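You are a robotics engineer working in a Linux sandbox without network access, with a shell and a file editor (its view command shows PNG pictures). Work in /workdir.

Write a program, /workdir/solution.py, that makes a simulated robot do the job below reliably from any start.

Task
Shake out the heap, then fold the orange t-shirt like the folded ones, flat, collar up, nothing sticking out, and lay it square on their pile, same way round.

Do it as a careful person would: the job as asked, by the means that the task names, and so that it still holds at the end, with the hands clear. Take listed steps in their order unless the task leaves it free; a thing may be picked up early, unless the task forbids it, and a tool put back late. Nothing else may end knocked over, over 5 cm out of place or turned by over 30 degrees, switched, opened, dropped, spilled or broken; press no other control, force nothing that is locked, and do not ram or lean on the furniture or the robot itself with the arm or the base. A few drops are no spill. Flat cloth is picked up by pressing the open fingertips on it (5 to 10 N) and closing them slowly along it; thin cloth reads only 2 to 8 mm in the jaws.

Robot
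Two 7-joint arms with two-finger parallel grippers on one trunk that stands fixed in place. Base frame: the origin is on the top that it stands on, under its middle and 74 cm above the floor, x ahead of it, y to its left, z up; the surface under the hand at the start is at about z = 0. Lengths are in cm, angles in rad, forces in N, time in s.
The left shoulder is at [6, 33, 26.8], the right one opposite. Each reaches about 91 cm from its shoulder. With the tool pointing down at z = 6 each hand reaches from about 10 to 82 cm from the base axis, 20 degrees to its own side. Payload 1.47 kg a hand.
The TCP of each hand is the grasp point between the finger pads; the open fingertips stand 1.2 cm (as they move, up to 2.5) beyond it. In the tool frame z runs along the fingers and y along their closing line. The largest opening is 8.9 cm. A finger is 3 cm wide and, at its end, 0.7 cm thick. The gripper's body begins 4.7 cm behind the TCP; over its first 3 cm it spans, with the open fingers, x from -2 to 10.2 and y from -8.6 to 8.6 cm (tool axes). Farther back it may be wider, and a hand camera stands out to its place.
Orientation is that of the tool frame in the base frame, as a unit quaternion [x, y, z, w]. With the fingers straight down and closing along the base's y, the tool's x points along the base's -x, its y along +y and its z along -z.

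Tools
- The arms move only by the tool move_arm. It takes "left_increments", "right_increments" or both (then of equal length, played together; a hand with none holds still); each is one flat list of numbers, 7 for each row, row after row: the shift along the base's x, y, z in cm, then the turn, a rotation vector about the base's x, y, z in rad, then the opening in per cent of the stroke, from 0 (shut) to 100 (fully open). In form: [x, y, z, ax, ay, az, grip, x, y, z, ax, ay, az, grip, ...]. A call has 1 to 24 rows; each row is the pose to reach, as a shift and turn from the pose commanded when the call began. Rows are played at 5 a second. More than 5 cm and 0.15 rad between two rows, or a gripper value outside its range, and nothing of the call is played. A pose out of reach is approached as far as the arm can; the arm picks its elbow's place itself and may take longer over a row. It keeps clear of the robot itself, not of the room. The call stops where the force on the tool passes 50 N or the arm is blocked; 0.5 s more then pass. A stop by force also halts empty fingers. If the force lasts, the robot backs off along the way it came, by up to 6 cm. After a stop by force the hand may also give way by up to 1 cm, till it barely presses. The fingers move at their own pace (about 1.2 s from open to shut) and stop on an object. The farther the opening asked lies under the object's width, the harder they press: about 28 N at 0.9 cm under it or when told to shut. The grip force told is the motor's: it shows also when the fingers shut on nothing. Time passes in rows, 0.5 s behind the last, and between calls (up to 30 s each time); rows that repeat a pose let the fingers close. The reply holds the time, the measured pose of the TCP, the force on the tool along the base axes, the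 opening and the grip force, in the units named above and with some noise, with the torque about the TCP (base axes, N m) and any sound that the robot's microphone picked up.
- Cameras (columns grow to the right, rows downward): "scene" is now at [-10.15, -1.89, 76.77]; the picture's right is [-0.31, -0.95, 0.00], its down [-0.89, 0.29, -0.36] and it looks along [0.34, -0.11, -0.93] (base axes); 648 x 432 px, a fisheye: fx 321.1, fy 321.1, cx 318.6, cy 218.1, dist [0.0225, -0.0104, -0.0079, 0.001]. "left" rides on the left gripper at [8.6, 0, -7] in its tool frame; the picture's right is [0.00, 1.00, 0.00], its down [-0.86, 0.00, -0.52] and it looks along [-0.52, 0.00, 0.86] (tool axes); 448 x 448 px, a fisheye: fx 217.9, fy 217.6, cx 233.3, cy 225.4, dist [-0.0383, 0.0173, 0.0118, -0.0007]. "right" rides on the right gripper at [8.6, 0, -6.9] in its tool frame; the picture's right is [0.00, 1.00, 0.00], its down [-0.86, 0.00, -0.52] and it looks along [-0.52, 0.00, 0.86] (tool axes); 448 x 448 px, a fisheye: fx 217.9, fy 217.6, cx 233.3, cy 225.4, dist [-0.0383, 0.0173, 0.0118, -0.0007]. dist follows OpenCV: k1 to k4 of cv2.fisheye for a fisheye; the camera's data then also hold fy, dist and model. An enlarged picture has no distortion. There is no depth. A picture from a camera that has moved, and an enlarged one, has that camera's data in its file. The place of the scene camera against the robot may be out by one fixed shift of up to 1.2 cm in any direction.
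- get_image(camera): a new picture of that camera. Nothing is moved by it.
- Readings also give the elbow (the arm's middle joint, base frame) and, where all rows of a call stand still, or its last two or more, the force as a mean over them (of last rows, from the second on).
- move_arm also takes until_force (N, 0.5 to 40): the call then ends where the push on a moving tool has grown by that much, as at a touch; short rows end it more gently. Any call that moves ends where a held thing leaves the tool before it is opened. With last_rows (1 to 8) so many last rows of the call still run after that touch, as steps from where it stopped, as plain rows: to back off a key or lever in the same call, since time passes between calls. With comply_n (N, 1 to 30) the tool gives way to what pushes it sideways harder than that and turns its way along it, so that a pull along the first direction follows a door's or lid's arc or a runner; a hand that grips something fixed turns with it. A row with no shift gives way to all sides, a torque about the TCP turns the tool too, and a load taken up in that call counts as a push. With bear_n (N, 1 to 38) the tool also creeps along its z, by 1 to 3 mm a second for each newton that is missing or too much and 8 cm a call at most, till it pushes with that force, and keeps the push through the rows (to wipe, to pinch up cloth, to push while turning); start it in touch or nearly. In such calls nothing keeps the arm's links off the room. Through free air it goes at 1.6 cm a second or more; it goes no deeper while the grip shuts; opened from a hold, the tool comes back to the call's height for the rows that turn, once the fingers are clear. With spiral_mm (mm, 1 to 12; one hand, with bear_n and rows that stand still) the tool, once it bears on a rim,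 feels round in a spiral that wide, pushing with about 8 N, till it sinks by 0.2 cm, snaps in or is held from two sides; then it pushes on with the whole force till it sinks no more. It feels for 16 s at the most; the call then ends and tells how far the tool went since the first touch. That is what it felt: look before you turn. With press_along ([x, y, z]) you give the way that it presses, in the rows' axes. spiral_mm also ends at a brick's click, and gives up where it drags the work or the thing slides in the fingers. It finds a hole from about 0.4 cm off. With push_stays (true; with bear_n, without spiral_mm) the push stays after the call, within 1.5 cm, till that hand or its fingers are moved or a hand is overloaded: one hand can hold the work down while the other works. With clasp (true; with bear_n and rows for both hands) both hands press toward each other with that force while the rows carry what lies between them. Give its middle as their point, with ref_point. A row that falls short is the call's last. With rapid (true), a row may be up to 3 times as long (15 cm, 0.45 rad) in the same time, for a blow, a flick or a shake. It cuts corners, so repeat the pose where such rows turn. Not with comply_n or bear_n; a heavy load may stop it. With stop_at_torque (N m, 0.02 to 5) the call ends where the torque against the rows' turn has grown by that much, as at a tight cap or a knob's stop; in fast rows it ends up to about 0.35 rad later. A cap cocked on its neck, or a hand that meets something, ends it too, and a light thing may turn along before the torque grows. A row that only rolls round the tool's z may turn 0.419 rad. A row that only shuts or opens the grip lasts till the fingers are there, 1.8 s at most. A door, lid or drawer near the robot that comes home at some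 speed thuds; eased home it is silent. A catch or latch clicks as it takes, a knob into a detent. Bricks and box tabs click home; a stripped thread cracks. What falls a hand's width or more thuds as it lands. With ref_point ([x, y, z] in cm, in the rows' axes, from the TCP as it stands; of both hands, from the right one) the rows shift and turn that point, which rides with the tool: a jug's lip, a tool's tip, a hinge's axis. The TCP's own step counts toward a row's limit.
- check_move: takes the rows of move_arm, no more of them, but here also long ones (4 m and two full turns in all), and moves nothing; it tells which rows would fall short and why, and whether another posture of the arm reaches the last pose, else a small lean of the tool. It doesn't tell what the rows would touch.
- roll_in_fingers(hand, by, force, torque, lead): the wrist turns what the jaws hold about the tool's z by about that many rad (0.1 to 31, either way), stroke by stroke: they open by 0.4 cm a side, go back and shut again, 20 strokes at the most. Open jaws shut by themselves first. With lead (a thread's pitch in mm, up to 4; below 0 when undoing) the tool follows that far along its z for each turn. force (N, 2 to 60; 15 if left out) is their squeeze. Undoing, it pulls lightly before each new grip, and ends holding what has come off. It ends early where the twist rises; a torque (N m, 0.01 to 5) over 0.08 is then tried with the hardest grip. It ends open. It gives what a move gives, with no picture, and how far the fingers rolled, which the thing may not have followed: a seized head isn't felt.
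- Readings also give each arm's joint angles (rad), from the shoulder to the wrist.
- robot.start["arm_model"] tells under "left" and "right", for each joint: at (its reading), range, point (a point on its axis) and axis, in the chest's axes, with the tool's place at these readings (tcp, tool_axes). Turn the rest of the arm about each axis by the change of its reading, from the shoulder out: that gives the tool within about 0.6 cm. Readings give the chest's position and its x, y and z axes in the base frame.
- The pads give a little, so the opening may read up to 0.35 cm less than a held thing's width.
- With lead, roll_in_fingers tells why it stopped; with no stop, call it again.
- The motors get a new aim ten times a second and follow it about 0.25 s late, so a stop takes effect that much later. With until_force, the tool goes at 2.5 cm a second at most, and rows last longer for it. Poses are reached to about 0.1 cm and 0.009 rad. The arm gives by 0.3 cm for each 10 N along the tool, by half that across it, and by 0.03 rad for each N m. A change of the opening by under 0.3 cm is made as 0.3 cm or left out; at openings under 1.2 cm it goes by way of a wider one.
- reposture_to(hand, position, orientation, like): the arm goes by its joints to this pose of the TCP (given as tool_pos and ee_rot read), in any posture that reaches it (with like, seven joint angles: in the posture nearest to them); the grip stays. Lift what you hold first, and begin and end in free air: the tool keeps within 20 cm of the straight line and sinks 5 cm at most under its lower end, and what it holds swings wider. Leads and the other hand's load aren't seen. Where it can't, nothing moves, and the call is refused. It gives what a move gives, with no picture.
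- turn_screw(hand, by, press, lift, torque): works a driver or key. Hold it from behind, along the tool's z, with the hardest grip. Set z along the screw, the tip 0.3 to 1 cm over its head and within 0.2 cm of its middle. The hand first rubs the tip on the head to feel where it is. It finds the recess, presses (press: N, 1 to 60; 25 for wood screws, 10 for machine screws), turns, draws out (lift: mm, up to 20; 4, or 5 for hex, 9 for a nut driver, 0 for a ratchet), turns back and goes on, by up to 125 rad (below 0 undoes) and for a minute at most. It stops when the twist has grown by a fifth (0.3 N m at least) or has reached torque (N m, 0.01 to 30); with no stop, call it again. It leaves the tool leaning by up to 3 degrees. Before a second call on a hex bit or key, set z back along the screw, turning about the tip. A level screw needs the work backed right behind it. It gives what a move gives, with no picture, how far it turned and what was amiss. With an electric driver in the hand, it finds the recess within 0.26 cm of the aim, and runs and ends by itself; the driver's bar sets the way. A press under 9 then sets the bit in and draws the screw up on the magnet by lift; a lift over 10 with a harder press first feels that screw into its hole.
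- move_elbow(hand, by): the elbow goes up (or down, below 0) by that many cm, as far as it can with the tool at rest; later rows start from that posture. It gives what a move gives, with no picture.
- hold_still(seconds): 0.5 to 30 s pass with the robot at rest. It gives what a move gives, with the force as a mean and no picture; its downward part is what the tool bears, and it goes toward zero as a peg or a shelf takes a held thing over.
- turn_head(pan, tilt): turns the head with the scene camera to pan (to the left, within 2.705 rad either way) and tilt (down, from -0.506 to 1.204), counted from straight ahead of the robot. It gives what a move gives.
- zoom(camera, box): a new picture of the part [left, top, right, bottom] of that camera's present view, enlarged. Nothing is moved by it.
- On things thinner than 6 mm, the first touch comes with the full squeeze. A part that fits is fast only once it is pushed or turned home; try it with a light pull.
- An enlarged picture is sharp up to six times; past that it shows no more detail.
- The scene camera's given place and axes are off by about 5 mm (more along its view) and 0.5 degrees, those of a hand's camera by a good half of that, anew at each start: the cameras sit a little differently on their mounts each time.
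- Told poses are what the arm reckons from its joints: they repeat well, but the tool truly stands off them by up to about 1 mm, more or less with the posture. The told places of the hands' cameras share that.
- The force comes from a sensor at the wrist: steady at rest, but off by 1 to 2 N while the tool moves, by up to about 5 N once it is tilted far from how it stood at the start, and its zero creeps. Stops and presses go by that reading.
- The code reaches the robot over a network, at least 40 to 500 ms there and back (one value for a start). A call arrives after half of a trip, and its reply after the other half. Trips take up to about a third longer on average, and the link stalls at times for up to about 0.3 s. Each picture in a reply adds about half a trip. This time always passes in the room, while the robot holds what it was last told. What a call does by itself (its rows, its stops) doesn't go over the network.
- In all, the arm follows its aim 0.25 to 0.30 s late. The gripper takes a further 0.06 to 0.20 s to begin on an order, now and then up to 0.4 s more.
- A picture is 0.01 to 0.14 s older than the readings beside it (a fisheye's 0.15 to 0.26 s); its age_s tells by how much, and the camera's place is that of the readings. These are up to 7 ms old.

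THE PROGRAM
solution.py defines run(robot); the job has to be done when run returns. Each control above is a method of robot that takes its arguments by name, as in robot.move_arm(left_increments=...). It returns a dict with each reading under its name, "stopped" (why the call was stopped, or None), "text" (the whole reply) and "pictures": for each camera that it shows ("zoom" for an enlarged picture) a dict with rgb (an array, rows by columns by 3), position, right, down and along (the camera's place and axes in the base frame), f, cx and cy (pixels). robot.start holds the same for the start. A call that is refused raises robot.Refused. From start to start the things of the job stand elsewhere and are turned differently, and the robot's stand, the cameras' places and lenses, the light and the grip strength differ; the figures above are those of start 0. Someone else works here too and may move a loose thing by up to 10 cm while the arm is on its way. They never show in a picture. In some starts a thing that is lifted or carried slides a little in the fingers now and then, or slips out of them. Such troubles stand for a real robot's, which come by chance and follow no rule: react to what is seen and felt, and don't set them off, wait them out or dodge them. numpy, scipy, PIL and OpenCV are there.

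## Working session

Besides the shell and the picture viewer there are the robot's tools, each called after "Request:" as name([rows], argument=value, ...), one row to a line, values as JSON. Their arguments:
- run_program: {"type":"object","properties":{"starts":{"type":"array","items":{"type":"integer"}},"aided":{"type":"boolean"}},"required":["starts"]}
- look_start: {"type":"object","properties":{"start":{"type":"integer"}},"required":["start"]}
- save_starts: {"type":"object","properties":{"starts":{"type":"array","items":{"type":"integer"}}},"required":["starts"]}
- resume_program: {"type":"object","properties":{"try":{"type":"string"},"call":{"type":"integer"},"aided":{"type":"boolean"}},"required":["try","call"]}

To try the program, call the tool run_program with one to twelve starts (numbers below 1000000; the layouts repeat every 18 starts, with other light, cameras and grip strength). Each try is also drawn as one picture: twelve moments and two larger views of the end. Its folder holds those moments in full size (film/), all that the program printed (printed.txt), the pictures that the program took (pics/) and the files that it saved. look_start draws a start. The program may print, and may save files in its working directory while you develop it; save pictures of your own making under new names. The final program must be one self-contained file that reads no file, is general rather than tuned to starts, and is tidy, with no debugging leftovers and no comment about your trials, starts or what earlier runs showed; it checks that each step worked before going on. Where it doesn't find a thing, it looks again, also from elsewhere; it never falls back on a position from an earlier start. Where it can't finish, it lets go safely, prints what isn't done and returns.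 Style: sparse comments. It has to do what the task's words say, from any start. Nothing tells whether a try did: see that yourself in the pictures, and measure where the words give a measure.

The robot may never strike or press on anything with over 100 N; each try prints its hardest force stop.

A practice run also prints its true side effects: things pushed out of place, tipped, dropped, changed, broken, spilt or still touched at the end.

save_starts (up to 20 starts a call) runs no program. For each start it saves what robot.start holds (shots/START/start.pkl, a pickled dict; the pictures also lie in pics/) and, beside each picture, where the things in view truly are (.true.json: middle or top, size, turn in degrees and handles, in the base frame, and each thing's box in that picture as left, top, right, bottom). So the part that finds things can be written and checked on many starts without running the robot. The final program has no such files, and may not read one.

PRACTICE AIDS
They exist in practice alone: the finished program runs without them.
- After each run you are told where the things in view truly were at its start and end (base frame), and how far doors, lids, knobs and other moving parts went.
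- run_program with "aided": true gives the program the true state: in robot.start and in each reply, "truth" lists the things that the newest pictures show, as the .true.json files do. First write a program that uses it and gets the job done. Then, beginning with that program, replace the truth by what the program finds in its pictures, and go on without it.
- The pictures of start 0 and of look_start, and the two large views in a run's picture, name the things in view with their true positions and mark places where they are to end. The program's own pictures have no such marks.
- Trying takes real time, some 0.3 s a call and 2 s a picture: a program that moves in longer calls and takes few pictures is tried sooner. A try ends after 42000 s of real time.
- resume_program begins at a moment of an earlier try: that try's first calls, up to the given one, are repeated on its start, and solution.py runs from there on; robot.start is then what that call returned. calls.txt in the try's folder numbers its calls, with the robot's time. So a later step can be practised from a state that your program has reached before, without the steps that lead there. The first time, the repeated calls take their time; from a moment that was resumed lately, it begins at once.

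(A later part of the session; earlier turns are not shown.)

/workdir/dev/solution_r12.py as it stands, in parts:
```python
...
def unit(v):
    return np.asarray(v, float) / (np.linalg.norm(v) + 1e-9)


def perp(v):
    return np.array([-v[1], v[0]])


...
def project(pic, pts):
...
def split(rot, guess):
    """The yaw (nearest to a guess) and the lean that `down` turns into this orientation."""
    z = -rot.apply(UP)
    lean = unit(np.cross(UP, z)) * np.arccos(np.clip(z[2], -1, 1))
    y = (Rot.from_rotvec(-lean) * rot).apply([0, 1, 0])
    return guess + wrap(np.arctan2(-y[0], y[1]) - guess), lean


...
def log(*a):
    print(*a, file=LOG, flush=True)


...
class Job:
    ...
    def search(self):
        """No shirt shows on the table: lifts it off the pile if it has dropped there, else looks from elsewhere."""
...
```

```bash
cd /workdir; grep -v '^look' runs/012_start89/log.txt | cut -c1-260 | sed -n 1,110p
```

```text
P {'two': 0.01, 'again': 1}
#1 reposture:reposture_to t=3.0 (+3.0, real 10/10) | l [28.9, 46.0, 30.5] F[0, 0, -1] o8.87 g0 j3=-0.0 | r [41.0, -21.4, 26.4] F[0, 0, 0] o8.87 g0 j3=-0.9 
#2 reposture:reposture_to t=6.1 (+3.1, real 9/19) | l [29.0, 46.0, 30.5] F[0, 0, -1] o8.87 g0 j3=-0.0 | r [29.0, -46.0, 30.5] F[0, 0, 0] o8.87 g0 j3=-0.0 
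#3 survey:turn_head t=7.5 (+1.4, real 5/24) | l [29.0, 46.0, 30.5] F[0, 0, -1] o8.87 g0 j3=-0.0 | r [29.0, -46.0, 30.5] F[0, 0, 0] o8.87 g0 j3=-0.0 
#4 survey:get_image t=7.5 (+0.0, real 3/27) 
#5 zoom:zoom t=7.5 (+0.0, real 4/30) 
#6 from_above:move_arm t=9.9 (+2.4, real 5/35) | l [40.0, 28.2, 31.5] F[0, 0, -1] o8.87 g0 j3=0.4 | r [29.0, -46.0, 30.5] F[0, 0, 0] o8.87 g0 j3=-0.0 
#7 hand_picture:get_image t=9.9 (+0.0, real 2/38) 
#8 from_above:move_arm t=11.6 (+1.7, real 4/41) | l [40.0, 40.2, 31.6] F[0, 0, -1] o8.87 g0 j3=0.2 | r [29.0, -46.0, 30.5] F[0, 0, 0] o8.87 g0 j3=-0.0 
#9 hand_picture:get_image t=11.6 (+0.0, real 2/43) 
#10 park:move_arm t=12.8 (+1.2, real 3/46) | l [29.0, 46.0, 30.5] F[0, 0, -1] o5.0 g2 j3=-0.0 | r [29.0, -46.0, 30.5] F[0, 0, 0] o8.87 g0 j3=-0.0 
pile [46.36210263 33.2235014 ] 90.27795418503804 [20.81784043 22.93428569] 3.907722904821589 shift [ 0.46597981 -0.84934807] table 67.26706443229293 61.61777578274044 -63.909093629596406
#11 zoom:zoom t=12.8 (+0.0, real 5/52) 
match () [64.8 -7.7] 3.2 hem 0 off 0.0 over 0.0 sleeve 25.2 ease 0.0
#12 pinch:move_arm t=17.7 (+4.9, real 12/65) | l [30.2, 14.9, 14.5] F[0, 0, 0] o4.76 g0 j3=0.8 | r [59.3, 9.7, 14.4] F[0, 0, 0] o4.88 g0 j3=0.6 
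#13 hand_picture:get_image t=17.7 (+0.0, real 2/67) 
#14 hand_picture:get_image t=17.7 (+0.0, real 3/70) 
register [-0.4  0.2] 0.82 {'left': (array([-0.4,  0.2]), 0.97), 'right': (array([-1.4, -0.2]), 0.96)}
#15 pinch:move_arm t=21.0 (+3.3, real 92/162) | l [30.0, 15.2, 2.7] F[0, 0, 0] o4.76 g0 j3=1.3 | r [57.9, 9.6, 3.0] F[0, 0, 0] o4.88 g0 j3=0.6 
#16 pinch:move_arm t=22.4 (+1.4, real 179/341) | l [30.2, 15.0, 2.4] F[-1, -1, 6] o4.85 g2 j3=1.3 | r [58.1, 9.6, 2.7] F[-1, 0, 5] o4.91 g1 j3=0.5 
#17 pinch:move_arm t=25.3 (+2.9, real 209/551) | l [30.3, 14.8, 2.7] F[1, -2, 12] o0.36 g22 j3=1.3 | r [58.3, 9.5, 2.9] F[0, -2, 6] o0.32 g22 j3=0.5 
#18 move:move_arm t=29.1 (+3.8, real 236/786) | l [31.0, -2.0, 3.1] F[1, 0, 2] o0.36 g22 j3=2.1 | r [58.2, 6.3, 3.3] F[0, 1, 3] o0.32 g22 j3=0.6 
#19 let_go:move_arm t=32.6 (+3.5, real 117/903) | l [31.2, -6.4, 6.0] F[0, 0, -1] o4.44 g0 j3=2.1 | r [58.5, 1.8, 6.1] F[0, 0, 0] o4.4 g0 j3=0.6 
#20 park:move_arm t=35.2 (+2.6, real 11/915) | l [29.0, 46.0, 30.5] F[0, 0, 0] o4.44 g0 j3=-0.1 | r [29.0, -46.0, 30.4] F[0, 0, 0] o4.4 g0 j3=0.0 
#21 zoom:zoom t=35.2 (+0.0, real 3/918) 
match (1,) [65.1 -1.8] 3.17 hem 0 off 0.16 over 0.0 sleeve 24.8 ease 1
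#22 pinch:move_arm t=38.6 (+3.4, real 13/932) | l [60.6, -19.6, 14.3] F[0, 0, -1] o4.76 g0 j3=0.6 | r [32.8, -27.1, 14.5] F[0, 0, 0] o4.73 g0 j3=0.5 
#23 hand_picture:get_image t=38.6 (+0.0, real 4/936) 
#24 hand_picture:get_image t=38.6 (+0.0, real 4/940) 
register [-0.8  0.6] 0.95 {'left': (array([-1.2,  0.6]), 1.0), 'right': (array([-1. ,  0.4]), 0.98)}
#25 pinch:move_arm t=41.0 (+2.4, real 29/969) | l [59.5, -19.1, 3.2] F[0, 0, 0] o4.76 g0 j3=0.5 | r [31.9, -26.7, 2.7] F[0, 0, 0] o4.73 g0 j3=0.6 
#26 pinch:move_arm t=42.3 (+1.3, real 88/1057) | l [59.8, -19.1, 2.7] F[-1, 0, 4] o4.79 g0 j3=0.5 | r [31.9, -26.6, 2.5] F[-2, 1, 6] o4.79 g1 j3=0.6 
#27 pinch:move_arm t=48.0 (+5.7, real 326/1382) | l [59.9, -19.1, 2.9] F[-1, 2, 6] o0.0 g21 j3=0.5 | r [32.2, -26.5, 2.7] F[1, 2, 11] o0.32 g5 j3=0.6 
RETRY the fingers missed the cloth
#28 recover:move_arm t=50.7 (+2.7, real 156/1538) | l [59.9, -19.1, 3.0] F[0, 0, 0] o4.44 g0 j3=0.5 | r [32.2, -26.5, 2.8] F[0, 0, 0] o4.44 g0 j3=0.6 
#29 park:move_arm t=54.1 (+3.4, real 40/1578) | l [29.0, 46.0, 29.9] F[0, -1, -1] o4.44 g0 j3=-0.2 | r [28.7, -46.2, 30.0] F[0, 0, 0] o4.44 g0 j3=-0.0 
#30 zoom:zoom t=54.1 (+0.0, real 4/1582) 
match (1,) [66.1 -1.5] 3.2 hem 0 off 0.0 over 0.0 sleeve 24.4 ease 1
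#31 pinch:move_arm t=58.0 (+3.9, real 12/1594) | l [61.9, -19.5, 14.2] F[0, 0, 0] o4.73 g0 j3=0.5 | r [34.4, -27.2, 14.5] F[0, 0, 0] o4.73 g0 j3=0.5 
#32 hand_picture:get_image t=58.0 (+0.0, real 2/1596) 
#33 hand_picture:get_image t=58.0 (+0.0, real 3/1599) 
register [-1.   0.6] 0.94 {'left': (array([-1. ,  0.6]), 1.0), 'right': (array([-1. ,  0.6]), 0.89)}
#34 pinch:move_arm t=61.2 (+3.2, real 98/1697) | l [61.0, -18.8, 3.2] F[0, 0, 0] o4.73 g0 j3=0.5 | r [33.6, -26.7, 2.7] F[0, 0, 0] o4.73 g0 j3=0.6 
#35 pinch:move_arm t=62.5 (+1.3, real 91/1788) | l [61.5, -19.0, 2.9] F[-1, 0, 4] o4.76 g1 j3=0.4 | r [33.7, -26.7, 2.5] F[-1, 0, 6] o4.79 g1 j3=0.6 
#36 pinch:move_arm t=64.3 (+1.8, real 93/1881) | l [61.7, -18.9, 3.1] F[0, 1, 5] o0.32 g22 j3=0.4 | r [34.0, -26.6, 2.7] F[0, 2, 10] o0.24 g21 j3=0.6 
#37 move:move_arm t=67.7 (+3.4, real 234/2115) | l [60.9, -9.6, 3.3] F[0, 0, 2] o0.32 g22 j3=0.4 | r [32.4, -5.1, 3.1] F[0, -2, 4] o0.24 g22 j3=0.9 
#38 let_go:move_arm t=71.5 (+3.8, real 229/2344) | l [60.7, -5.1, 6.2] F[0, 0, -1] o4.44 g0 j3=0.4 | r [32.0, -0.7, 6.0] F[0, 0, 0] o4.4 g0 j3=1.0 
#39 park:move_arm t=74.6 (+3.1, real 11/2355) | l [29.0, 46.0, 30.4] F[0, 0, 0] o4.44 g0 j3=-0.3 | r [29.0, -46.0, 30.5] F[0, 0, 0] o4.4 g0 j3=-0.1 
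#40 zoom:zoom t=74.6 (+0.0, real 4/2359) 
match (1, -1) [66.7 -1.9] 3.18 hem 0 off 0.0 over 0.0 sleeve 25.1 ease 1
#41 pinch:move_arm t=77.9 (+3.3, real 12/2371) | l [18.3, 4.4, 14.6] F[0, 0, 0] o5.8 g0 j3=1.1 | r [19.0, -11.6, 14.5] F[0, 0, 0] o5.71 g0 j3=1.0 
#42 hand_picture:get_image t=77.9 (+0.0, real 2/2374) 
#43 hand_picture:get_image t=77.9 (+0.0, real 3/2377) 
register [-0.8  0.6] 0.95 {'left': (array([-0.6,  0.6]), 0.96), 'right': (array([-0.8,  0.8]), 0.96)}
#44 pinch:move_arm t=81.4 (+3.5, real 24/2400) | l [17.8, 5.0, 2.6] F[2, 0, 2] o5.85 g1 j3=1.6 | r [18.2, -10.7, 2.6] F[0, 0, 1] o5.76 g0 j3=0.9 
#45 pinch:move_arm t=82.7 (+1.3, real 63/2463) | l [17.9, 5.0, 2.5] F[1, 1, 4] o5.88 g1 j3=1.6 | r [18.2, -10.7, 2.5] F[0, -1, 6] o5.8 g2 j3=0.9 
#46 pinch:move_arm t=88.5 (+5.8, real 310/2774) | l [18.0, 4.9, 2.8] F[4, 0, 12] o0.48 g6 j3=1.6 | r [18.3, -10.4, 2.8] F[0, 0, 13] o0.32 g23 j3=0.9 
#47 move:move_arm t=93.0 (+4.5, real 260/3033) | l [59.2, 6.5, 4.0] F[0, -1, 0] o0.15 g22 j3=2.0 | r [59.6, -9.2, 4.0] F[-1, 1, 2] o0.27 g22 j3=0.4 
#48 let_go:move_arm t=96.6 (+3.6, real 147/3181) | l [64.8, 6.8, 6.9] F[0, 0, -1] o4.44 g0 j3=2.0 | r [65.1, -9.0, 6.9] F[0, 0, 0] o4.44 g0 j3=0.4 
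#49 park:move_arm t=99.6 (+3.0, real 13/3194) | l [29.1, 46.0, 30.6] F[0, 0, -1] o4.44 g0 j3=0.3 | r [29.0, -46.0, 30.5] F[0, 0, 0] o4.44 g0 j3=-0.1 
#50 zoom:zoom t=99.6 (+0.0, real 3/3197) 
packet [51.2 -2.6] -3.09 [22.5 24. ] bulge 1.5 dent 0.4 spot [0.3 4.2]
#51 pinch:move_arm t=102.9 (+3.3, real 13/3210) | l [29.0, 46.0, 30.6] F[0, 0, 0] o4.44 g0 j3=0.3 | r [40.6, -3.1, 14.5] F[0, 0, 0] o5.32 g0 j3=1.3 
#52 hand_picture:get_image t=102.9 (+0.0, real 4/3214) 
register [-1.4  0.6] 0.73 {'right': (array([-1.4,  0.6]), 0.73)}
#53 pinch:move_arm t=104.8 (+1.9, real 28/3242) | l [29.0, 46.0, 30.6] F[0, 0, -1] o4.44 g0 j3=0.3 | r [39.2, -2.6, 2.7] F[0, -1, 4] o5.36 g1 j3=0.9 
#54 pinch:move_arm t=106.2 (+1.4, real 65/3307) | l [29.0, 46.0, 30.6] F[0, 0, 0] o4.44 g0 j3=0.3 | r [39.2, -2.6, 2.7] F[0, -2, 5] o5.41 g1 j3=0.9 
#55 pinch:move_arm t=109.3 (+3.1, real 173/3481) | l [29.0, 46.0, 30.6] F[0, 0, -1] o4.44 g0 j3=0.3 | r [39.3, -2.4, 2.8] F[0, 0, 9] o0.41 g22 j3=0.9 
#56 move:move_arm t=113.5 (+4.2, real 248/3729) | l [29.0, 46.0, 30.6] F[0, 0, -1] o4.44 g0 j3=0.3 | r [28.7, -20.6, 3.5] F[-1, 0, 0] o0.36 g22 j3=0.4 
#57 move:move_arm t=117.4 (+3.9, real 383/4112) | l [29.0, 46.0, 30.6] F[0, 0, -1] o4.44 g0 j3=0.3 | r [50.7, -6.2, 3.8] F[0, 0, 0] o0.36 g21 j3=0.4 
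#58 let_go:move_arm t=120.1 (+2.7, real 197/4309) | l [29.0, 46.0, 30.6] F[0, 0, -1] o4.44 g0 j3=0.3 | r [54.7, -6.3, 6.8] F[0, 0, 0] o4.44 g0 j3=0.4 
#59 park:move_arm t=122.2 (+2.1, real 17/4326) | l [29.1, 45.9, 30.6] F[0, 0, -1] o4.44 g0 j3=0.3 | r [29.0, -45.9, 30.5] F[0, 0, 0] o4.44 g0 j3=-0.0 
#60 zoom:zoom t=122.2 (+0.0, real 3/4329) 
packet [43.  -5.3] -0.22 [22.  25.7] bulge 0.3 dent 0.4 spot [-0.2  7.1]
#61 pinch:move_arm t=125.7 (+3.5, real 17/4347) | l [33.1, 5.9, 14.5] F[0, 0, -1] o5.36 g0 j3=1.3 | r [29.2, -11.8, 14.4] F[0, 0, 0] o5.44 g0 j3=0.3 
#62 hand_picture:get_image t=125.7 (+0.0, real 4/4350) 
#63 hand_picture:get_image t=125.7 (+0.0, real 3/4354) 
register [-0.4  0.4] 0.91 {'left': (array([-0.8,  0.6]), 0.94), 'right': (array([-0.4,  0. ]), 0.99)}
#64 pinch:move_arm t=128.4 (+2.7, real 39/4393) | l [32.4, 6.3, 2.8] F[0, 0, 4] o5.41 g1 j3=1.6 | r [28.9, -11.7, 3.0] F[-1, 0, 3] o5.47 g0 j3=0.3 
#65 pinch:move_arm t=129.8 (+1.4, real 101/4494) | l [32.5, 6.2, 2.6] F[1, 1, 6] o5.44 g1 j3=1.6 | r [28.9, -11.7, 3.0] F[-1, -1, 4] o5.47 g1 j3=0.3 
#66 pinch:move_arm t=132.3 (+2.5, real 178/4672) | l [32.5, 6.2, 2.9] F[2, 0, 10] o0.32 g21 j3=1.6 | r [29.1, -11.6, 3.2] F[0, 0, 10] o0.59 g13 j3=0.3 
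#67 move:move_arm t=135.4 (+3.1, real 198/4869) | l [47.8, 2.6, 31.7] F[0, 0, 0] o0.32 g22 j3=1.1 | r [43.8, -15.3, 32.2] F[0, 0, 0] o0.41 g22 j3=0.3 
#68 move:move_arm t=139.1 (+3.7, real 213/5082) | l [57.3, 42.0, 29.4] F[0, 0, -1] o0.27 g22 j3=1.1 | r [57.5, 23.9, 29.8] F[-1, 0, 0] o0.41 g22 j3=2.2 
#69 move:move_arm t=142.9 (+3.8, real 239/5321) | l [36.1, 41.9, 8.1] F[0, 0, 0] o0.27 g22 j3=1.1 | r [36.3, 23.6, 8.5] F[0, 0, 0] o0.41 g23 j3=2.8 
#70 let_go:move_arm t=145.8 (+2.9, real 181/5502) | l [32.1, 41.8, 11.1] F[0, 0, -1] o4.4 g0 j3=0.6 | r [32.2, 23.7, 11.5] F[0, 0, 0] o4.4 g0 j3=2.7 
#71 park:move_arm t=148.3 (+2.5, real 13/5515) | l [29.0, 46.1, 30.5] F[0, 0, -1] o4.4 g0 j3=0.0 | r [29.0, -46.0, 30.5] F[0, 0, 0] o4.4 g0 j3=2.5 
#72 reposture:reposture_to t=152.2 (+3.9, real 19/5534) | l [29.0, 46.0, 30.6] F[0, 0, -1] o4.4 g0 j3=0.0 | r [29.0, -45.9, 30.5] F[0, 0, 0] o4.4 g0 j3=-0.0 
#73 from_above:move_arm t=154.5 (+2.3, real 12/5546) | l [41.3, 33.3, 31.4] F[0, 0, -1] o4.4 g0 j3=0.4 | r [29.0, -45.9, 30.5] F[0, 0, 0] o4.4 g0 j3=-0.0 
#74 hand_picture:get_image t=154.5 (+0.0, real 2/5548) 
#75 park:move_arm t=156.8 (+2.3, real 10/5558) | l [29.1, 45.9, 30.6] F[0, 0, 0] o4.4 g0 j3=0.0 | r [29.0, -46.0, 30.5] F[0, 0, 0] o4.4 g0 j3=-0.0 
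#76 zoom:zoom t=156.8 (+0.0, real 4/5562) 
#77 from_above:move_arm t=159.8 (+3.0, real 12/5574) | l [41.3, 33.3, 31.4] F[1, 0, -1] o4.4 g0 j3=0.4 | r [29.0, -46.0, 30.5] F[0, 0, 0] o4.4 g0 j3=-0.0 
#78 hand_picture:get_image t=159.8 (+0.0, real 3/5577) 
#79 park:move_arm t=162.0 (+2.2, real 9/5586) | l [29.2, 45.9, 30.5] F[0, 0, -1] o4.4 g0 j3=0.0 | r [29.0, -46.0, 30.5] F[0, 0, 0] o4.4 g0 j3=-0.0 
#80 pinch:move_arm t=165.2 (+3.2, real 15/5601) | l [48.9, 31.7, 20.0] F[0, 0, 0] o5.41 g0 j3=0.2 | r [29.0, -46.0, 30.5] F[0, 0, 0] o4.4 g0 j3=-0.0 
#81 pinch:move_arm t=166.7 (+1.5, real 37/5638) | l [49.1, 31.6, 8.0] F[0, 0, 1] o5.41 g0 j3=0.2 | r [29.0, -46.0, 30.5] F[0, 0, 0] o4.4 g0 j3=-0.0 
#82 pinch:move_arm t=170.1 (+3.4, real 232/5870) | l [49.3, 31.6, 7.3] F[1, 0, 6] o5.36 g1 j3=0.2 | r [29.0, -46.0, 30.5] F[0, 0, 0] o4.4 g0 j3=-0.0 
#83 pinch:move_arm t=172.4 (+2.3, real 222/6092) | l [49.4, 31.6, 7.5] F[2, 0, 7] o0.8 g20 j3=0.2 | r [29.0, -46.0, 30.5] F[0, 0, 0] o4.4 g0 j3=-0.0 
#84 move:move_arm t=174.9 (+2.5, real 180/6272) | l [36.1, 8.4, 63.0] F[1, 0, -1] o0.71 g19 j3=0.3 | r [29.0, -46.0, 30.5] F[0, 0, 0] o4.4 g0 j3=-0.0 
#85 move:move_arm t=177.9 (+3.0, real 190/6463) | l [36.5, 8.5, 63.6] F[0, 0, -1] o0.71 g18 j3=0.3 | r [29.0, -46.0, 30.5] F[0, 0, 0] o4.4 g0 j3=-0.0 
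#86 zoom:zoom t=177.9 (+0.0, real 17/6480) 
hanging 35.5 pale 0.0
#87 move:move_arm t=181.6 (+3.7, real 228/6708) | l [38.0, -20.0, 4.5] F[0, 0, 1] o0.71 g18 j3=2.2 | r [29.0, -46.0, 30.5] F[0, 0, 0] o4.4 g0 j3=-0.0 
#88 let_go:move_arm t=184.2 (+2.6, real 140/6848) | l [38.0, -23.0, 7.5] F[0, 0, -1] o4.4 g0 j3=2.2 | r [29.0, -46.0, 30.5] F[0, 0, 0] o4.4 g0 j3=-0.0 
#89 park:move_arm t=187.6 (+3.4, real 28/6876) | l [28.9, 46.0, 30.6] F[0, 0, -1] o4.4 g0 j3=0.1 | r [29.0, -46.0, 30.5] F[0, 0, 0] o4.4 g0 j3=-0.0 
#90 zoom:zoom t=187.6 (+0.0, real 3/6879) 
match () [57.5 15.8] 4.44 hem 0 off 0.49 over 1.96 sleeve 15.0 ease 0.0
#91 zoom:zoom t=187.6 (+0.0, real 5/6885) 
#92 pinch:move_arm t=191.7 (+4.1, real 12/6897) | l [41.5, 7.0, 14.4] F[0, 0, -1] o4.73 g0 j3=1.3 | r [34.8, -29.7, 14.5] F[0, 0, 0] o4.79 g0 j3=0.6 
#93 hand_picture:get_image t=191.7 (+0.0, real 4/6901) 
```

```bash
cd /workdir; for s in 72 81 87; do echo "== $s"; grep -B5 -A9 'RETRY the fingers' runs/012_start$s/log.txt | grep -v '^look' | grep -v 'get_image' | cut -c1-200 | head -16; done; ls runs/012_start89 runs/012_start89/pics
```

```text
== 72
register [-1.2  1.4] 0.9 {'left': (array([-1.4,  1.2]), 0.95), 'right': (array([-0.6,  1.8]), 0.95)}
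#24 pinch:move_arm t=36.1 (+2.2, real 20/879) | l [53.5, -15.1, 2.7] F[0, 0, 1] o4.76 g0 j3=0.4 | r [25.6, -21.9, 2.8] F[0, 0, 0] o4.99 g0 j3=0.6 
#25 pinch:move_arm t=42.3 (+6.2, real 381/1260) | l [53.7, -15.2, 2.7] F[0, 1, 7] o0.0 g23 j3=0.4 | r [25.8, -21.6, 2.8] F[0, 2, 7] o0.35 g10 j3=0.6 
RETRY the fingers missed the cloth
#26 recover:move_arm t=44.4 (+2.1, real 141/1401) | l [53.7, -15.1, 2.7] F[0, 0, 1] o4.41 g0 j3=0.4 | r [25.8, -21.6, 2.8] F[0, 0, 0] o4.41 g0 j3=0.6 
#27 park:move_arm t=46.9 (+2.5, real 62/1463) | l [28.7, 46.0, 29.9] F[0, 0, 0] o4.41 g0 j3=-0.2 | r [28.8, -46.2, 30.2] F[0, 0, 0] o4.41 g0 j3=-0.2 
#28 zoom:zoom t=46.9 (+0.0, real 2/1465) 
match (1,) [59.2  0.3] 3.18 hem 0 off 0.0 over 0.08 sleeve 23.7 ease 1
#29 pinch:move_arm t=50.2 (+3.3, real 13/1479) | l [55.5, -17.5, 14.4] F[0, 0, 0] o4.72 g0 j3=0.5 | r [26.9, -24.2, 14.5] F[0, 0, 0] o4.72 g0 j3=0.3 
register [-1.4  1.6] 0.85 {'left': (array([-1.6,  1.6]), 0.92), 'right': (array([-0.6,  2. ]), 0.9)}
--
on pile [0.5 0.3] -0.02
packet [45.8 37.2] -0.29 [21.3 23. ] bulge 1.2 dent 0.6 spot [0.8 3.7]
#70 pinch:move_arm t=138.4 (+3.5, real 17/5154) | l [35.6, 47.6, 19.9] F[0, 0, 0] o5.23 g0 j3=-0.3 | r [31.1, 30.9, 19.8] F[1, -1, 0] o5.34 g0 j3=0.9 
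#71 pinch:move_arm t=139.8 (+1.4, real 23/5177) | l [35.5, 47.7, 8.0] F[0, 0, 0] o5.23 g0 j3=-0.4 | r [31.0, 30.9, 8.3] F[0, 0, 0] o5.34 g0 j3=0.8 
#72 pinch:move_arm t=144.2 (+4.4, real 304/5481) | l [35.6, 47.7, 6.8] F[-1, -1, 7] o0.2 g28 j3=-0.4 | r [31.2, 31.5, 6.3] F[0, 0, 0] o0.0 g16 j3=0.7 
== 81
register [0.2 1. ] 0.89 {'left': (array([0., 1.]), 0.96), 'right': (array([0.6, 1. ]), 0.94)}
#26 pinch:move_arm t=41.1 (+2.5, real 18/864) | l [56.4, -20.5, 3.0] F[0, -1, 0] o4.72 g0 j3=0.6 | r [28.2, -23.7, 2.7] F[0, 0, 0] o4.72 g0 j3=0.8 
#27 pinch:move_arm t=42.4 (+1.3, real 45/909) | l [56.6, -20.6, 2.8] F[-1, 0, 5] o4.75 g0 j3=0.6 | r [28.3, -23.7, 2.5] F[-1, 1, 6] o4.75 g1 j3=0.8 
#28 pinch:move_arm t=43.8 (+1.4, real 126/1035) | l [56.8, -20.6, 2.9] F[0, 2, 8] o0.0 g22 j3=0.6 | r [28.5, -23.4, 2.7] F[0, 2, 12] o0.23 g28 j3=0.8 
RETRY the fingers missed the cloth
#29 recover:move_arm t=46.4 (+2.6, real 157/1193) | l [56.7, -20.6, 2.9] F[0, 0, 0] o4.48 g0 j3=0.6 | r [28.5, -23.4, 2.7] F[0, 0, 0] o4.39 g0 j3=0.8 
#30 park:move_arm t=49.3 (+2.9, real 39/1231) | l [28.7, 46.1, 29.8] F[0, 0, 0] o4.48 g0 j3=-0.1 | r [28.7, -46.3, 29.9] F[0, 0, 0] o4.39 g0 j3=-0.1 
#31 zoom:zoom t=49.3 (+0.0, real 3/1235) 
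match (1,) [62.9 -4.6] 3.05 hem 0 off 0.0 over 0.0 sleeve 24.8 ease 1
#32 pinch:move_arm t=52.5 (+3.2, real 13/1248) | l [56.5, -21.7, 14.4] F[0, 0, 0] o4.81 g0 j3=0.6 | r [27.8, -25.7, 14.5] F[0, 0, 0] o5.0 g0 j3=0.5 
register [0.2 1.2] 0.88 {'left': (array([0. , 1.2]), 0.95), 'right': (array([0.8, 1.2]), 0.91)}
== 87
register [-1.   0.2] 0.89 {'left': (array([-1. ,  0.2]), 0.97), 'right': (array([-0.4,  0.8]), 0.96)}
#26 pinch:move_arm t=42.7 (+2.4, real 45/907) | l [56.8, -18.0, 3.0] F[0, 0, 0] o4.99 g0 j3=0.6 | r [28.8, -24.1, 2.7] F[0, 0, 0] o4.8 g0 j3=0.8 
#27 pinch:move_arm t=44.6 (+1.9, real 127/1034) | l [57.0, -18.2, 2.7] F[-1, 2, 6] o5.04 g1 j3=0.6 | r [28.9, -24.0, 2.5] F[-1, 1, 7] o4.84 g2 j3=0.8 
#28 pinch:move_arm t=46.1 (+1.5, real 95/1128) | l [57.3, -18.2, 2.9] F[0, 2, 8] o0.0 g22 j3=0.6 | r [29.2, -23.7, 2.7] F[0, 4, 16] o0.59 g3 j3=0.8 
RETRY the fingers missed the cloth
#29 recover:move_arm t=48.5 (+2.4, real 109/1237) | l [57.2, -18.2, 3.0] F[0, 0, 0] o4.4 g0 j3=0.6 | r [29.2, -23.7, 2.8] F[0, 0, 0] o4.44 g0 j3=0.8 
#30 park:move_arm t=51.3 (+2.8, real 66/1303) | l [28.7, 46.1, 29.6] F[1, 0, 0] o4.4 g0 j3=-0.1 | r [28.6, -46.4, 29.9] F[0, 0, 0] o4.44 g0 j3=-0.1 
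#31 zoom:zoom t=51.3 (+0.0, real 4/1307) 
match (1,) [63.3 -1.1] 3.14 hem 0 off 0.0 over 0.0 sleeve 24.8 ease 1
#32 pinch:move_arm t=54.1 (+2.8, real 8/1316) | l [58.5, -18.8, 14.4] F[0, 0, 0] o4.73 g0 j3=0.6 | r [30.3, -25.3, 14.5] F[0, 0, 0] o4.73 g0 j3=0.5 
register [-1.   0.6] 0.88 {'left': (array([-1. ,  0.4]), 0.95), 'right': (array([-0.6,  0.8]), 0.91)}
runs/012_start89:
calls.txt
film
film.png
log.txt
look01.png
look02.png
look03.png
look04.png
look05.png
look06.png
look07.png
look08.png
look09.png
look10.png
pics
printed.txt
solution.py

runs/012_start89/pics:
000_left.json
000_left.png
000_right.json
000_right.png
000_scene.json
000_scene.png
005_scene.json
005_scene.png
006_zoom.json
006_zoom.png
008_left.json
008_left.png
010_left.json
010_left.png
013_zoom.json
013_zoom.png
015_left.json
015_left.png
017_right.json
017_right.png
026_zoom.json
026_zoom.png
029_left.json
029_left.png
030_right.json
030_right.png
038_zoom.json
038_zoom.png
040_left.json
040_left.png
041_right.json
041_right.png
051_zoom.json
051_zoom.png
053_left.json
053_left.png
054_right.json
054_right.png
064_zoom.json
064_zoom.png
067_right.json
067_right.png
077_zoom.json
077_zoom.png
080_left.json
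080_left.png
081_right.json
081_right.png
095_left.json
095_left.png
097_zoom.json
097_zoom.png
099_left.json
099_left.png
109_zoom.json
109_zoom.png
114_zoom.json
114_zoom.png
115_zoom.json
115_zoom.png
118_left.json
118_left.png
119_right.json
119_right.png
127_zoom.json
127_zoom.png
132_zoom.json
132_zoom.png
133_zoom.json
133_zoom.png
135_left.json
135_left.png
137_left.json
137_left.png
139_zoom.json
139_zoom.png
140_zoom.json
140_zoom.png
143_left.json
143_left.png
144_right.json
144_right.png
152_zoom.json
152_zoom.png
158_zoom.json
158_zoom.png
```

```bash
cd /workdir; cat dev/sheet.py; cat dev/pinches.py; cat dev/fin.py; cat dev/last.py
```

```text
"""sheet.py ROUND starts(comma) pattern [cols] [width]: contact sheet into pics/m.png"""
import sys,glob,cv2,numpy as np,os
rnd,starts,pat=sys.argv[1:4]; cols=int(sys.argv[4]) if len(sys.argv)>4 else 0; W=int(sys.argv[5]) if len(sys.argv)>5 else 380
rows=[]
for s in starts.split(','):
    fs=[f for p in pat.split(',') for f in sorted(glob.glob(f'/workdir/runs/{int(rnd):03d}_*start{s}/{p}')) if '/000_' not in f]
    r=[]
    for f in fs:
        im=cv2.imread(f)
        if os.environ.get('CROP') and 'look' in f:
            a=[int(v) for v in os.environ['CROP'].split(',')]; im=im[a[0]:a[1],a[2]:a[3]]
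        im=cv2.resize(im,(W,int(im.shape[0]*W/im.shape[1])),interpolation=cv2.INTER_AREA)
        cv2.putText(im,f'{s} {os.path.basename(f)[:-4]}',(4,14),0,0.45,(255,255,0),1); r.append(im)
    rows.append(r)
if cols:
    a=sum(rows,[]); rows=[a[i:i+cols] for i in range(0,len(a),cols)]
n=max(map(len,rows)); out=[]
for r in rows:
    if not r: continue
    H=max(i.shape[0] for i in r); o=np.zeros((H,n*W,3),np.uint8)
    for j,i in enumerate(r): o[:i.shape[0],j*W:(j+1)*W]=i
    out.append(o)
cv2.imwrite('/workdir/pics/m.png',np.vstack(out))
"""pinches.py ROUND starts: finger placement of each pinch on the hand's picture"""
import sys,json,glob,cv2,re,numpy as np
sys.path.insert(0,'/workdir'); import solution as S
def load(f):
    p=json.load(open(f[:-4]+'.json')); p['rgb']=cv2.imread(f)[...,::-1].copy(); return p
cells=[];W=int(sys.argv[3]) if len(sys.argv)>3 else 160
for s in sys.argv[2].split(','):
    d=glob.glob(f'/workdir/runs/{int(sys.argv[1]):03d}_*start{s}')[0]
    L=[l for l in open(d+'/log.txt') if l[0]=='#']
    pics={h:[f for f in sorted(glob.glob(d+f'/pics/*_{h}.png')) if '/000_' not in f] for h in S.HANDS}
    allp=sorted(f for h in S.HANDS for f in pics[h]); k=0; pend=[]
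    st=lambda l,h:(lambda m:(np.array(eval(m[1])),np.array(eval(m[2])),float(m[3]),float(m[4])))(re.search(r'\| '+h[0]+r' (\[.*?\]) F(\[.*?\]) o([-\d.]+) g([-\d]+)',l))
    for i,l in enumerate(L):
        if ':get_image' in l and 'begin' not in l:
            f=allp[k];k+=1
            if 'hand_picture' in l: pend.append(f)
        elif 'pinch:move' in l and pend and i+1<len(L) and 'pinch:move' in L[i+1] and 'hand_picture' in L[i-1]:
            dur=re.search(r'\(\+([\d.]+)',L[i+1])[1]; dur0=re.search(r'\(\+([\d.]+)',l)[1]; txt=f'{s} {L[i+1].split()[0]} down {dur0} close {dur}'
            for f in pend:
                h='left' if 'left' in f else 'right'; p=load(f)
                y=np.array(p['right']); z=-0.516*np.array(p['down'])+0.857*np.array(p['along']); x=np.cross(y,z)
                p0,f0,o0,_=st(l,h); p1,f1,o1,g1=st(L[i+1],h); tip=p1+2.5*z
                u=S.unit(y[:2]); v=S.perp(u)
                a,b=np.meshgrid(np.linspace(-7,7,W),np.linspace(7,-7,W))
                uv=S.project(p,np.dstack([tip[:2]+a[...,None]*u+b[...,None]*v,np.full(a.shape,0.3)])).astype(np.float32)
                im=cv2.remap(p['rgb'],uv[...,0],uv[...,1],cv2.INTER_CUBIC)[...,::-1].copy()
                px=lambda ab:np.int32((np.array(ab)*[1,-1]+7)*W/14)
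                for sg in (1,-1): cv2.rectangle(im,px((sg*o0/2,-1.5)),px((sg*(o0/2+.7),1.5)),(0,255,0) if o1>0.1 else (0,0,255),1)
                cv2.putText(im,f'{s}{L[i+1].split()[0]}{h[0]} o{o1}',(2,12),0,0.4,(255,255,0),1); cv2.putText(im,f'g{g1:.0f} t{dur} L{np.arccos(-z[2]):.2f}',(2,W-5),0,0.4,(255,255,0),1)
                cells.append(im); txt+=f' | {h[0]} F0 {f0[2]} dz {p1[2]-p0[2]:.1f} F1 {f1[2]} o{o1} g{g1:.0f} lean {np.arccos(-z[2]):.2f} roll {y[2]:.3f}'
            print(txt); pend=[]
        elif ':move_arm' in l or 'zoom' in l: pend=[]
n=2000//W; cells+=[cells[0]*0]*(-len(cells)%n)
cv2.imwrite('/workdir/pics/m.png',np.vstack([np.hstack(cells[i:i+n]) for i in range(0,len(cells),n)]))
"""fin.py ROUND starts: last hand picture over the pile (top view) with the pile's true box, and the scene zoom"""
import sys,json,glob,cv2,numpy as np,ast
sys.path.insert(0,'/workdir'); import solution as S
def load(f):
    p=json.load(open(f[:-4]+'.json')); p['rgb']=cv2.imread(f)[...,::-1].copy(); return p
cells=[]; W=int(sys.argv[3]) if len(sys.argv)>3 else 480
for s in sys.argv[2].split(','):
    d=glob.glob(f'/workdir/runs/{int(sys.argv[1]):03d}_*start{s}')[0]
    th=json.load(open(f'/workdir/shots/{int(s)%18}/pics/000_scene.true.json'))['things']
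    F=S.Frame(th[1]['centre'][:2],np.radians(th[1]['yaw']-90))
    p=load(sorted(glob.glob(d+'/pics/*left.png'))[-1])
    a,b=np.meshgrid(np.linspace(-16,16,W),np.linspace(16,-16,W))
    uv=S.project(p,np.dstack([F.at(a,b),np.full(a.shape,5.4)])).astype(np.float32)
    im=cv2.remap(p['rgb'],uv[...,0],uv[...,1],cv2.INTER_CUBIC)[...,::-1].copy()
    px=lambda ab:np.int32((np.array(ab)*[1,-1]+16)*W/32)
    for m,c in ((0,(0,255,0)),(2.5,(255,0,0)),(-2.5,(255,0,0))): cv2.rectangle(im,px((-10.75-m,-12.2-m)),px((10.75+m,12.2+m)),c,1)
    try: e=[l for l in open(d+'/log.txt') if l.startswith('end [')]
    except OSError: e=[]
    if e:
        t=ast.literal_eval(e[-1][4:])[0]; q=F.of(np.array(t['corners'])[:,:2])
        for v in q: cv2.circle(im,px(v),3,(0,255,255),-1)
        print(s,'centre',F.of(np.array(t['centre'][:2])).round(1),'corners',q.round(1).tolist(),'neck',F.of(np.array(t['neck'][:2])).round(1),'top',t['top_z'])
    cv2.putText(im,s,(4,14),0,0.5,(255,255,0),1)
    z=cv2.imread(sorted(glob.glob(d+'/pics/*zoom.png'))[-1]); z=cv2.resize(z[120:560,120:560],(W,W))
    cells.append(np.vstack([im,z]))
n=min(len(cells),2000//W); cells+=[cells[0]*0]*(-len(cells)%n)
cv2.imwrite('/workdir/pics/m.png',np.vstack([np.hstack(cells[i:i+n]) for i in range(0,len(cells),n)]))
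"""last.py ROUND starts n [width]: the last n pictures of each try"""
import sys,glob,cv2,numpy as np,os
rnd,starts,n=sys.argv[1:4]; W=int(sys.argv[4]) if len(sys.argv)>4 else 280
rows=[]
for s in starts.split(','):
    fs=sorted(glob.glob(f'/workdir/runs/{int(rnd):03d}_*start{s}/pics/*.png'))[-int(n):]
    r=[]
    for f in fs:
        im=cv2.resize(cv2.imread(f),(W,W),interpolation=cv2.INTER_AREA); cv2.putText(im,f'{s} {os.path.basename(f)[:-4]}',(4,14),0,0.45,(255,255,0),1); r.append(im)
    rows.append(np.hstack(r))
cv2.imwrite('/workdir/pics/m.png',np.vstack(rows))
```

```bash
cd /workdir; cat > dev/pin2.py <<'EOF'
"""pin2.py ROUND starts [W] [only-miss]: finger placement of each pinch on the hand's picture"""
import sys,json,glob,cv2,re,numpy as np
sys.path.insert(0,'/workdir'); import solution as S
def load(f):
    p=json.load(open(f[:-4]+'.json')); p['rgb']=cv2.imread(f)[...,::-1].copy(); return p
cells=[];W=int(sys.argv[3]) if len(sys.argv)>3 else 160; miss=len(sys.argv)>4; R=9
for s in sys.argv[2].split(','):
    d=glob.glob(f'/workdir/runs/{int(sys.argv[1]):03d}_*start{s}')[0]
    L=[l for l in open(d+'/log.txt') if l[0]=='#']
    allp=sorted(f for h in S.HANDS for f in glob.glob(d+f'/pics/*_{h}.png') if '/000_' not in f); k=0; pend=[]
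    st=lambda l,h:(lambda m:(np.array(eval(m[1])),np.array(eval(m[2])),float(m[3]),float(m[4])))(re.search(r'\| '+h[0]+r' (\[.*?\]) F(\[.*?\]) o([-\d.]+) g([-\d]+)',l))
    for i,l in enumerate(L):
        if ':get_image' in l and 'survey' not in l:
            f=allp[k];k+=1
            if 'hand_picture' in l: pend.append(f)
        elif 'pinch:move' in l and pend and 'hand_picture' in L[i-1]:
            j=i
            while j+1<len(L) and 'pinch:move' in L[j+1]: j+=1
            for f in pend:
                h='left' if 'left' in f else 'right'; p=load(f)
                y=np.array(p['right']); z=-0.516*np.array(p['down'])+0.857*np.array(p['along'])
                p0,f0,o0,_=st(l,h); p1,f1,o1,g1=st(L[j],h); tip=p1+2.5*z
                if miss and o1>0.1: continue
                u=S.unit(y[:2]); v=S.perp(u)
                a,b=np.meshgrid(np.linspace(-R,R,W),np.linspace(R,-R,W))
                uv=S.project(p,np.dstack([tip[:2]+a[...,None]*u+b[...,None]*v,np.full(a.shape,0.3)])).astype(np.float32)
                im=cv2.remap(p['rgb'],uv[...,0],uv[...,1],cv2.INTER_CUBIC)[...,::-1].copy()
                px=lambda ab:np.int32((np.array(ab)*[1,-1]+R)*W/2/R)
                for sg in (1,-1): cv2.rectangle(im,px((sg*o0/2,-1.5)),px((sg*(o0/2+.7),1.5)),(0,255,0) if o1>0.1 else (0,0,255),1)
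                cv2.putText(im,f'{s}{L[j].split()[0]}{h[0]} o{o1}',(2,12),0,0.4,(255,255,0),1); cv2.putText(im,f'g{g1:.0f} F{f1[2]} L{np.arccos(-z[2]):.2f} r{y[2]:.2f}',(2,W-5),0,0.4,(255,255,0),1)
                cells.append(im)
            pend=[]
        elif ':move_arm' in l or 'zoom' in l: pend=[]
n=min(len(cells),2000//W); cells+=[cells[0]*0]*(-len(cells)%n)
cv2.imwrite('/workdir/pics/m.png',np.vstack([np.hstack(cells[i:i+n]) for i in range(0,len(cells),n)]))
EOF
python dev/pin2.py 12 72,89,81,87,86 200
```

```text
/workdir/dev/pin2.py:30: RuntimeWarning: invalid value encountered in arccos
  cv2.putText(im,f'{s}{L[j].split()[0]}{h[0]} o{o1}',(2,12),0,0.4,(255,255,0),1); cv2.putText(im,f'g{g1:.0f} F{f1[2]} L{np.arccos(-z[2]):.2f} r{y[2]:.2f}',(2,W-5),0,0.4,(255,255,0),1)
```

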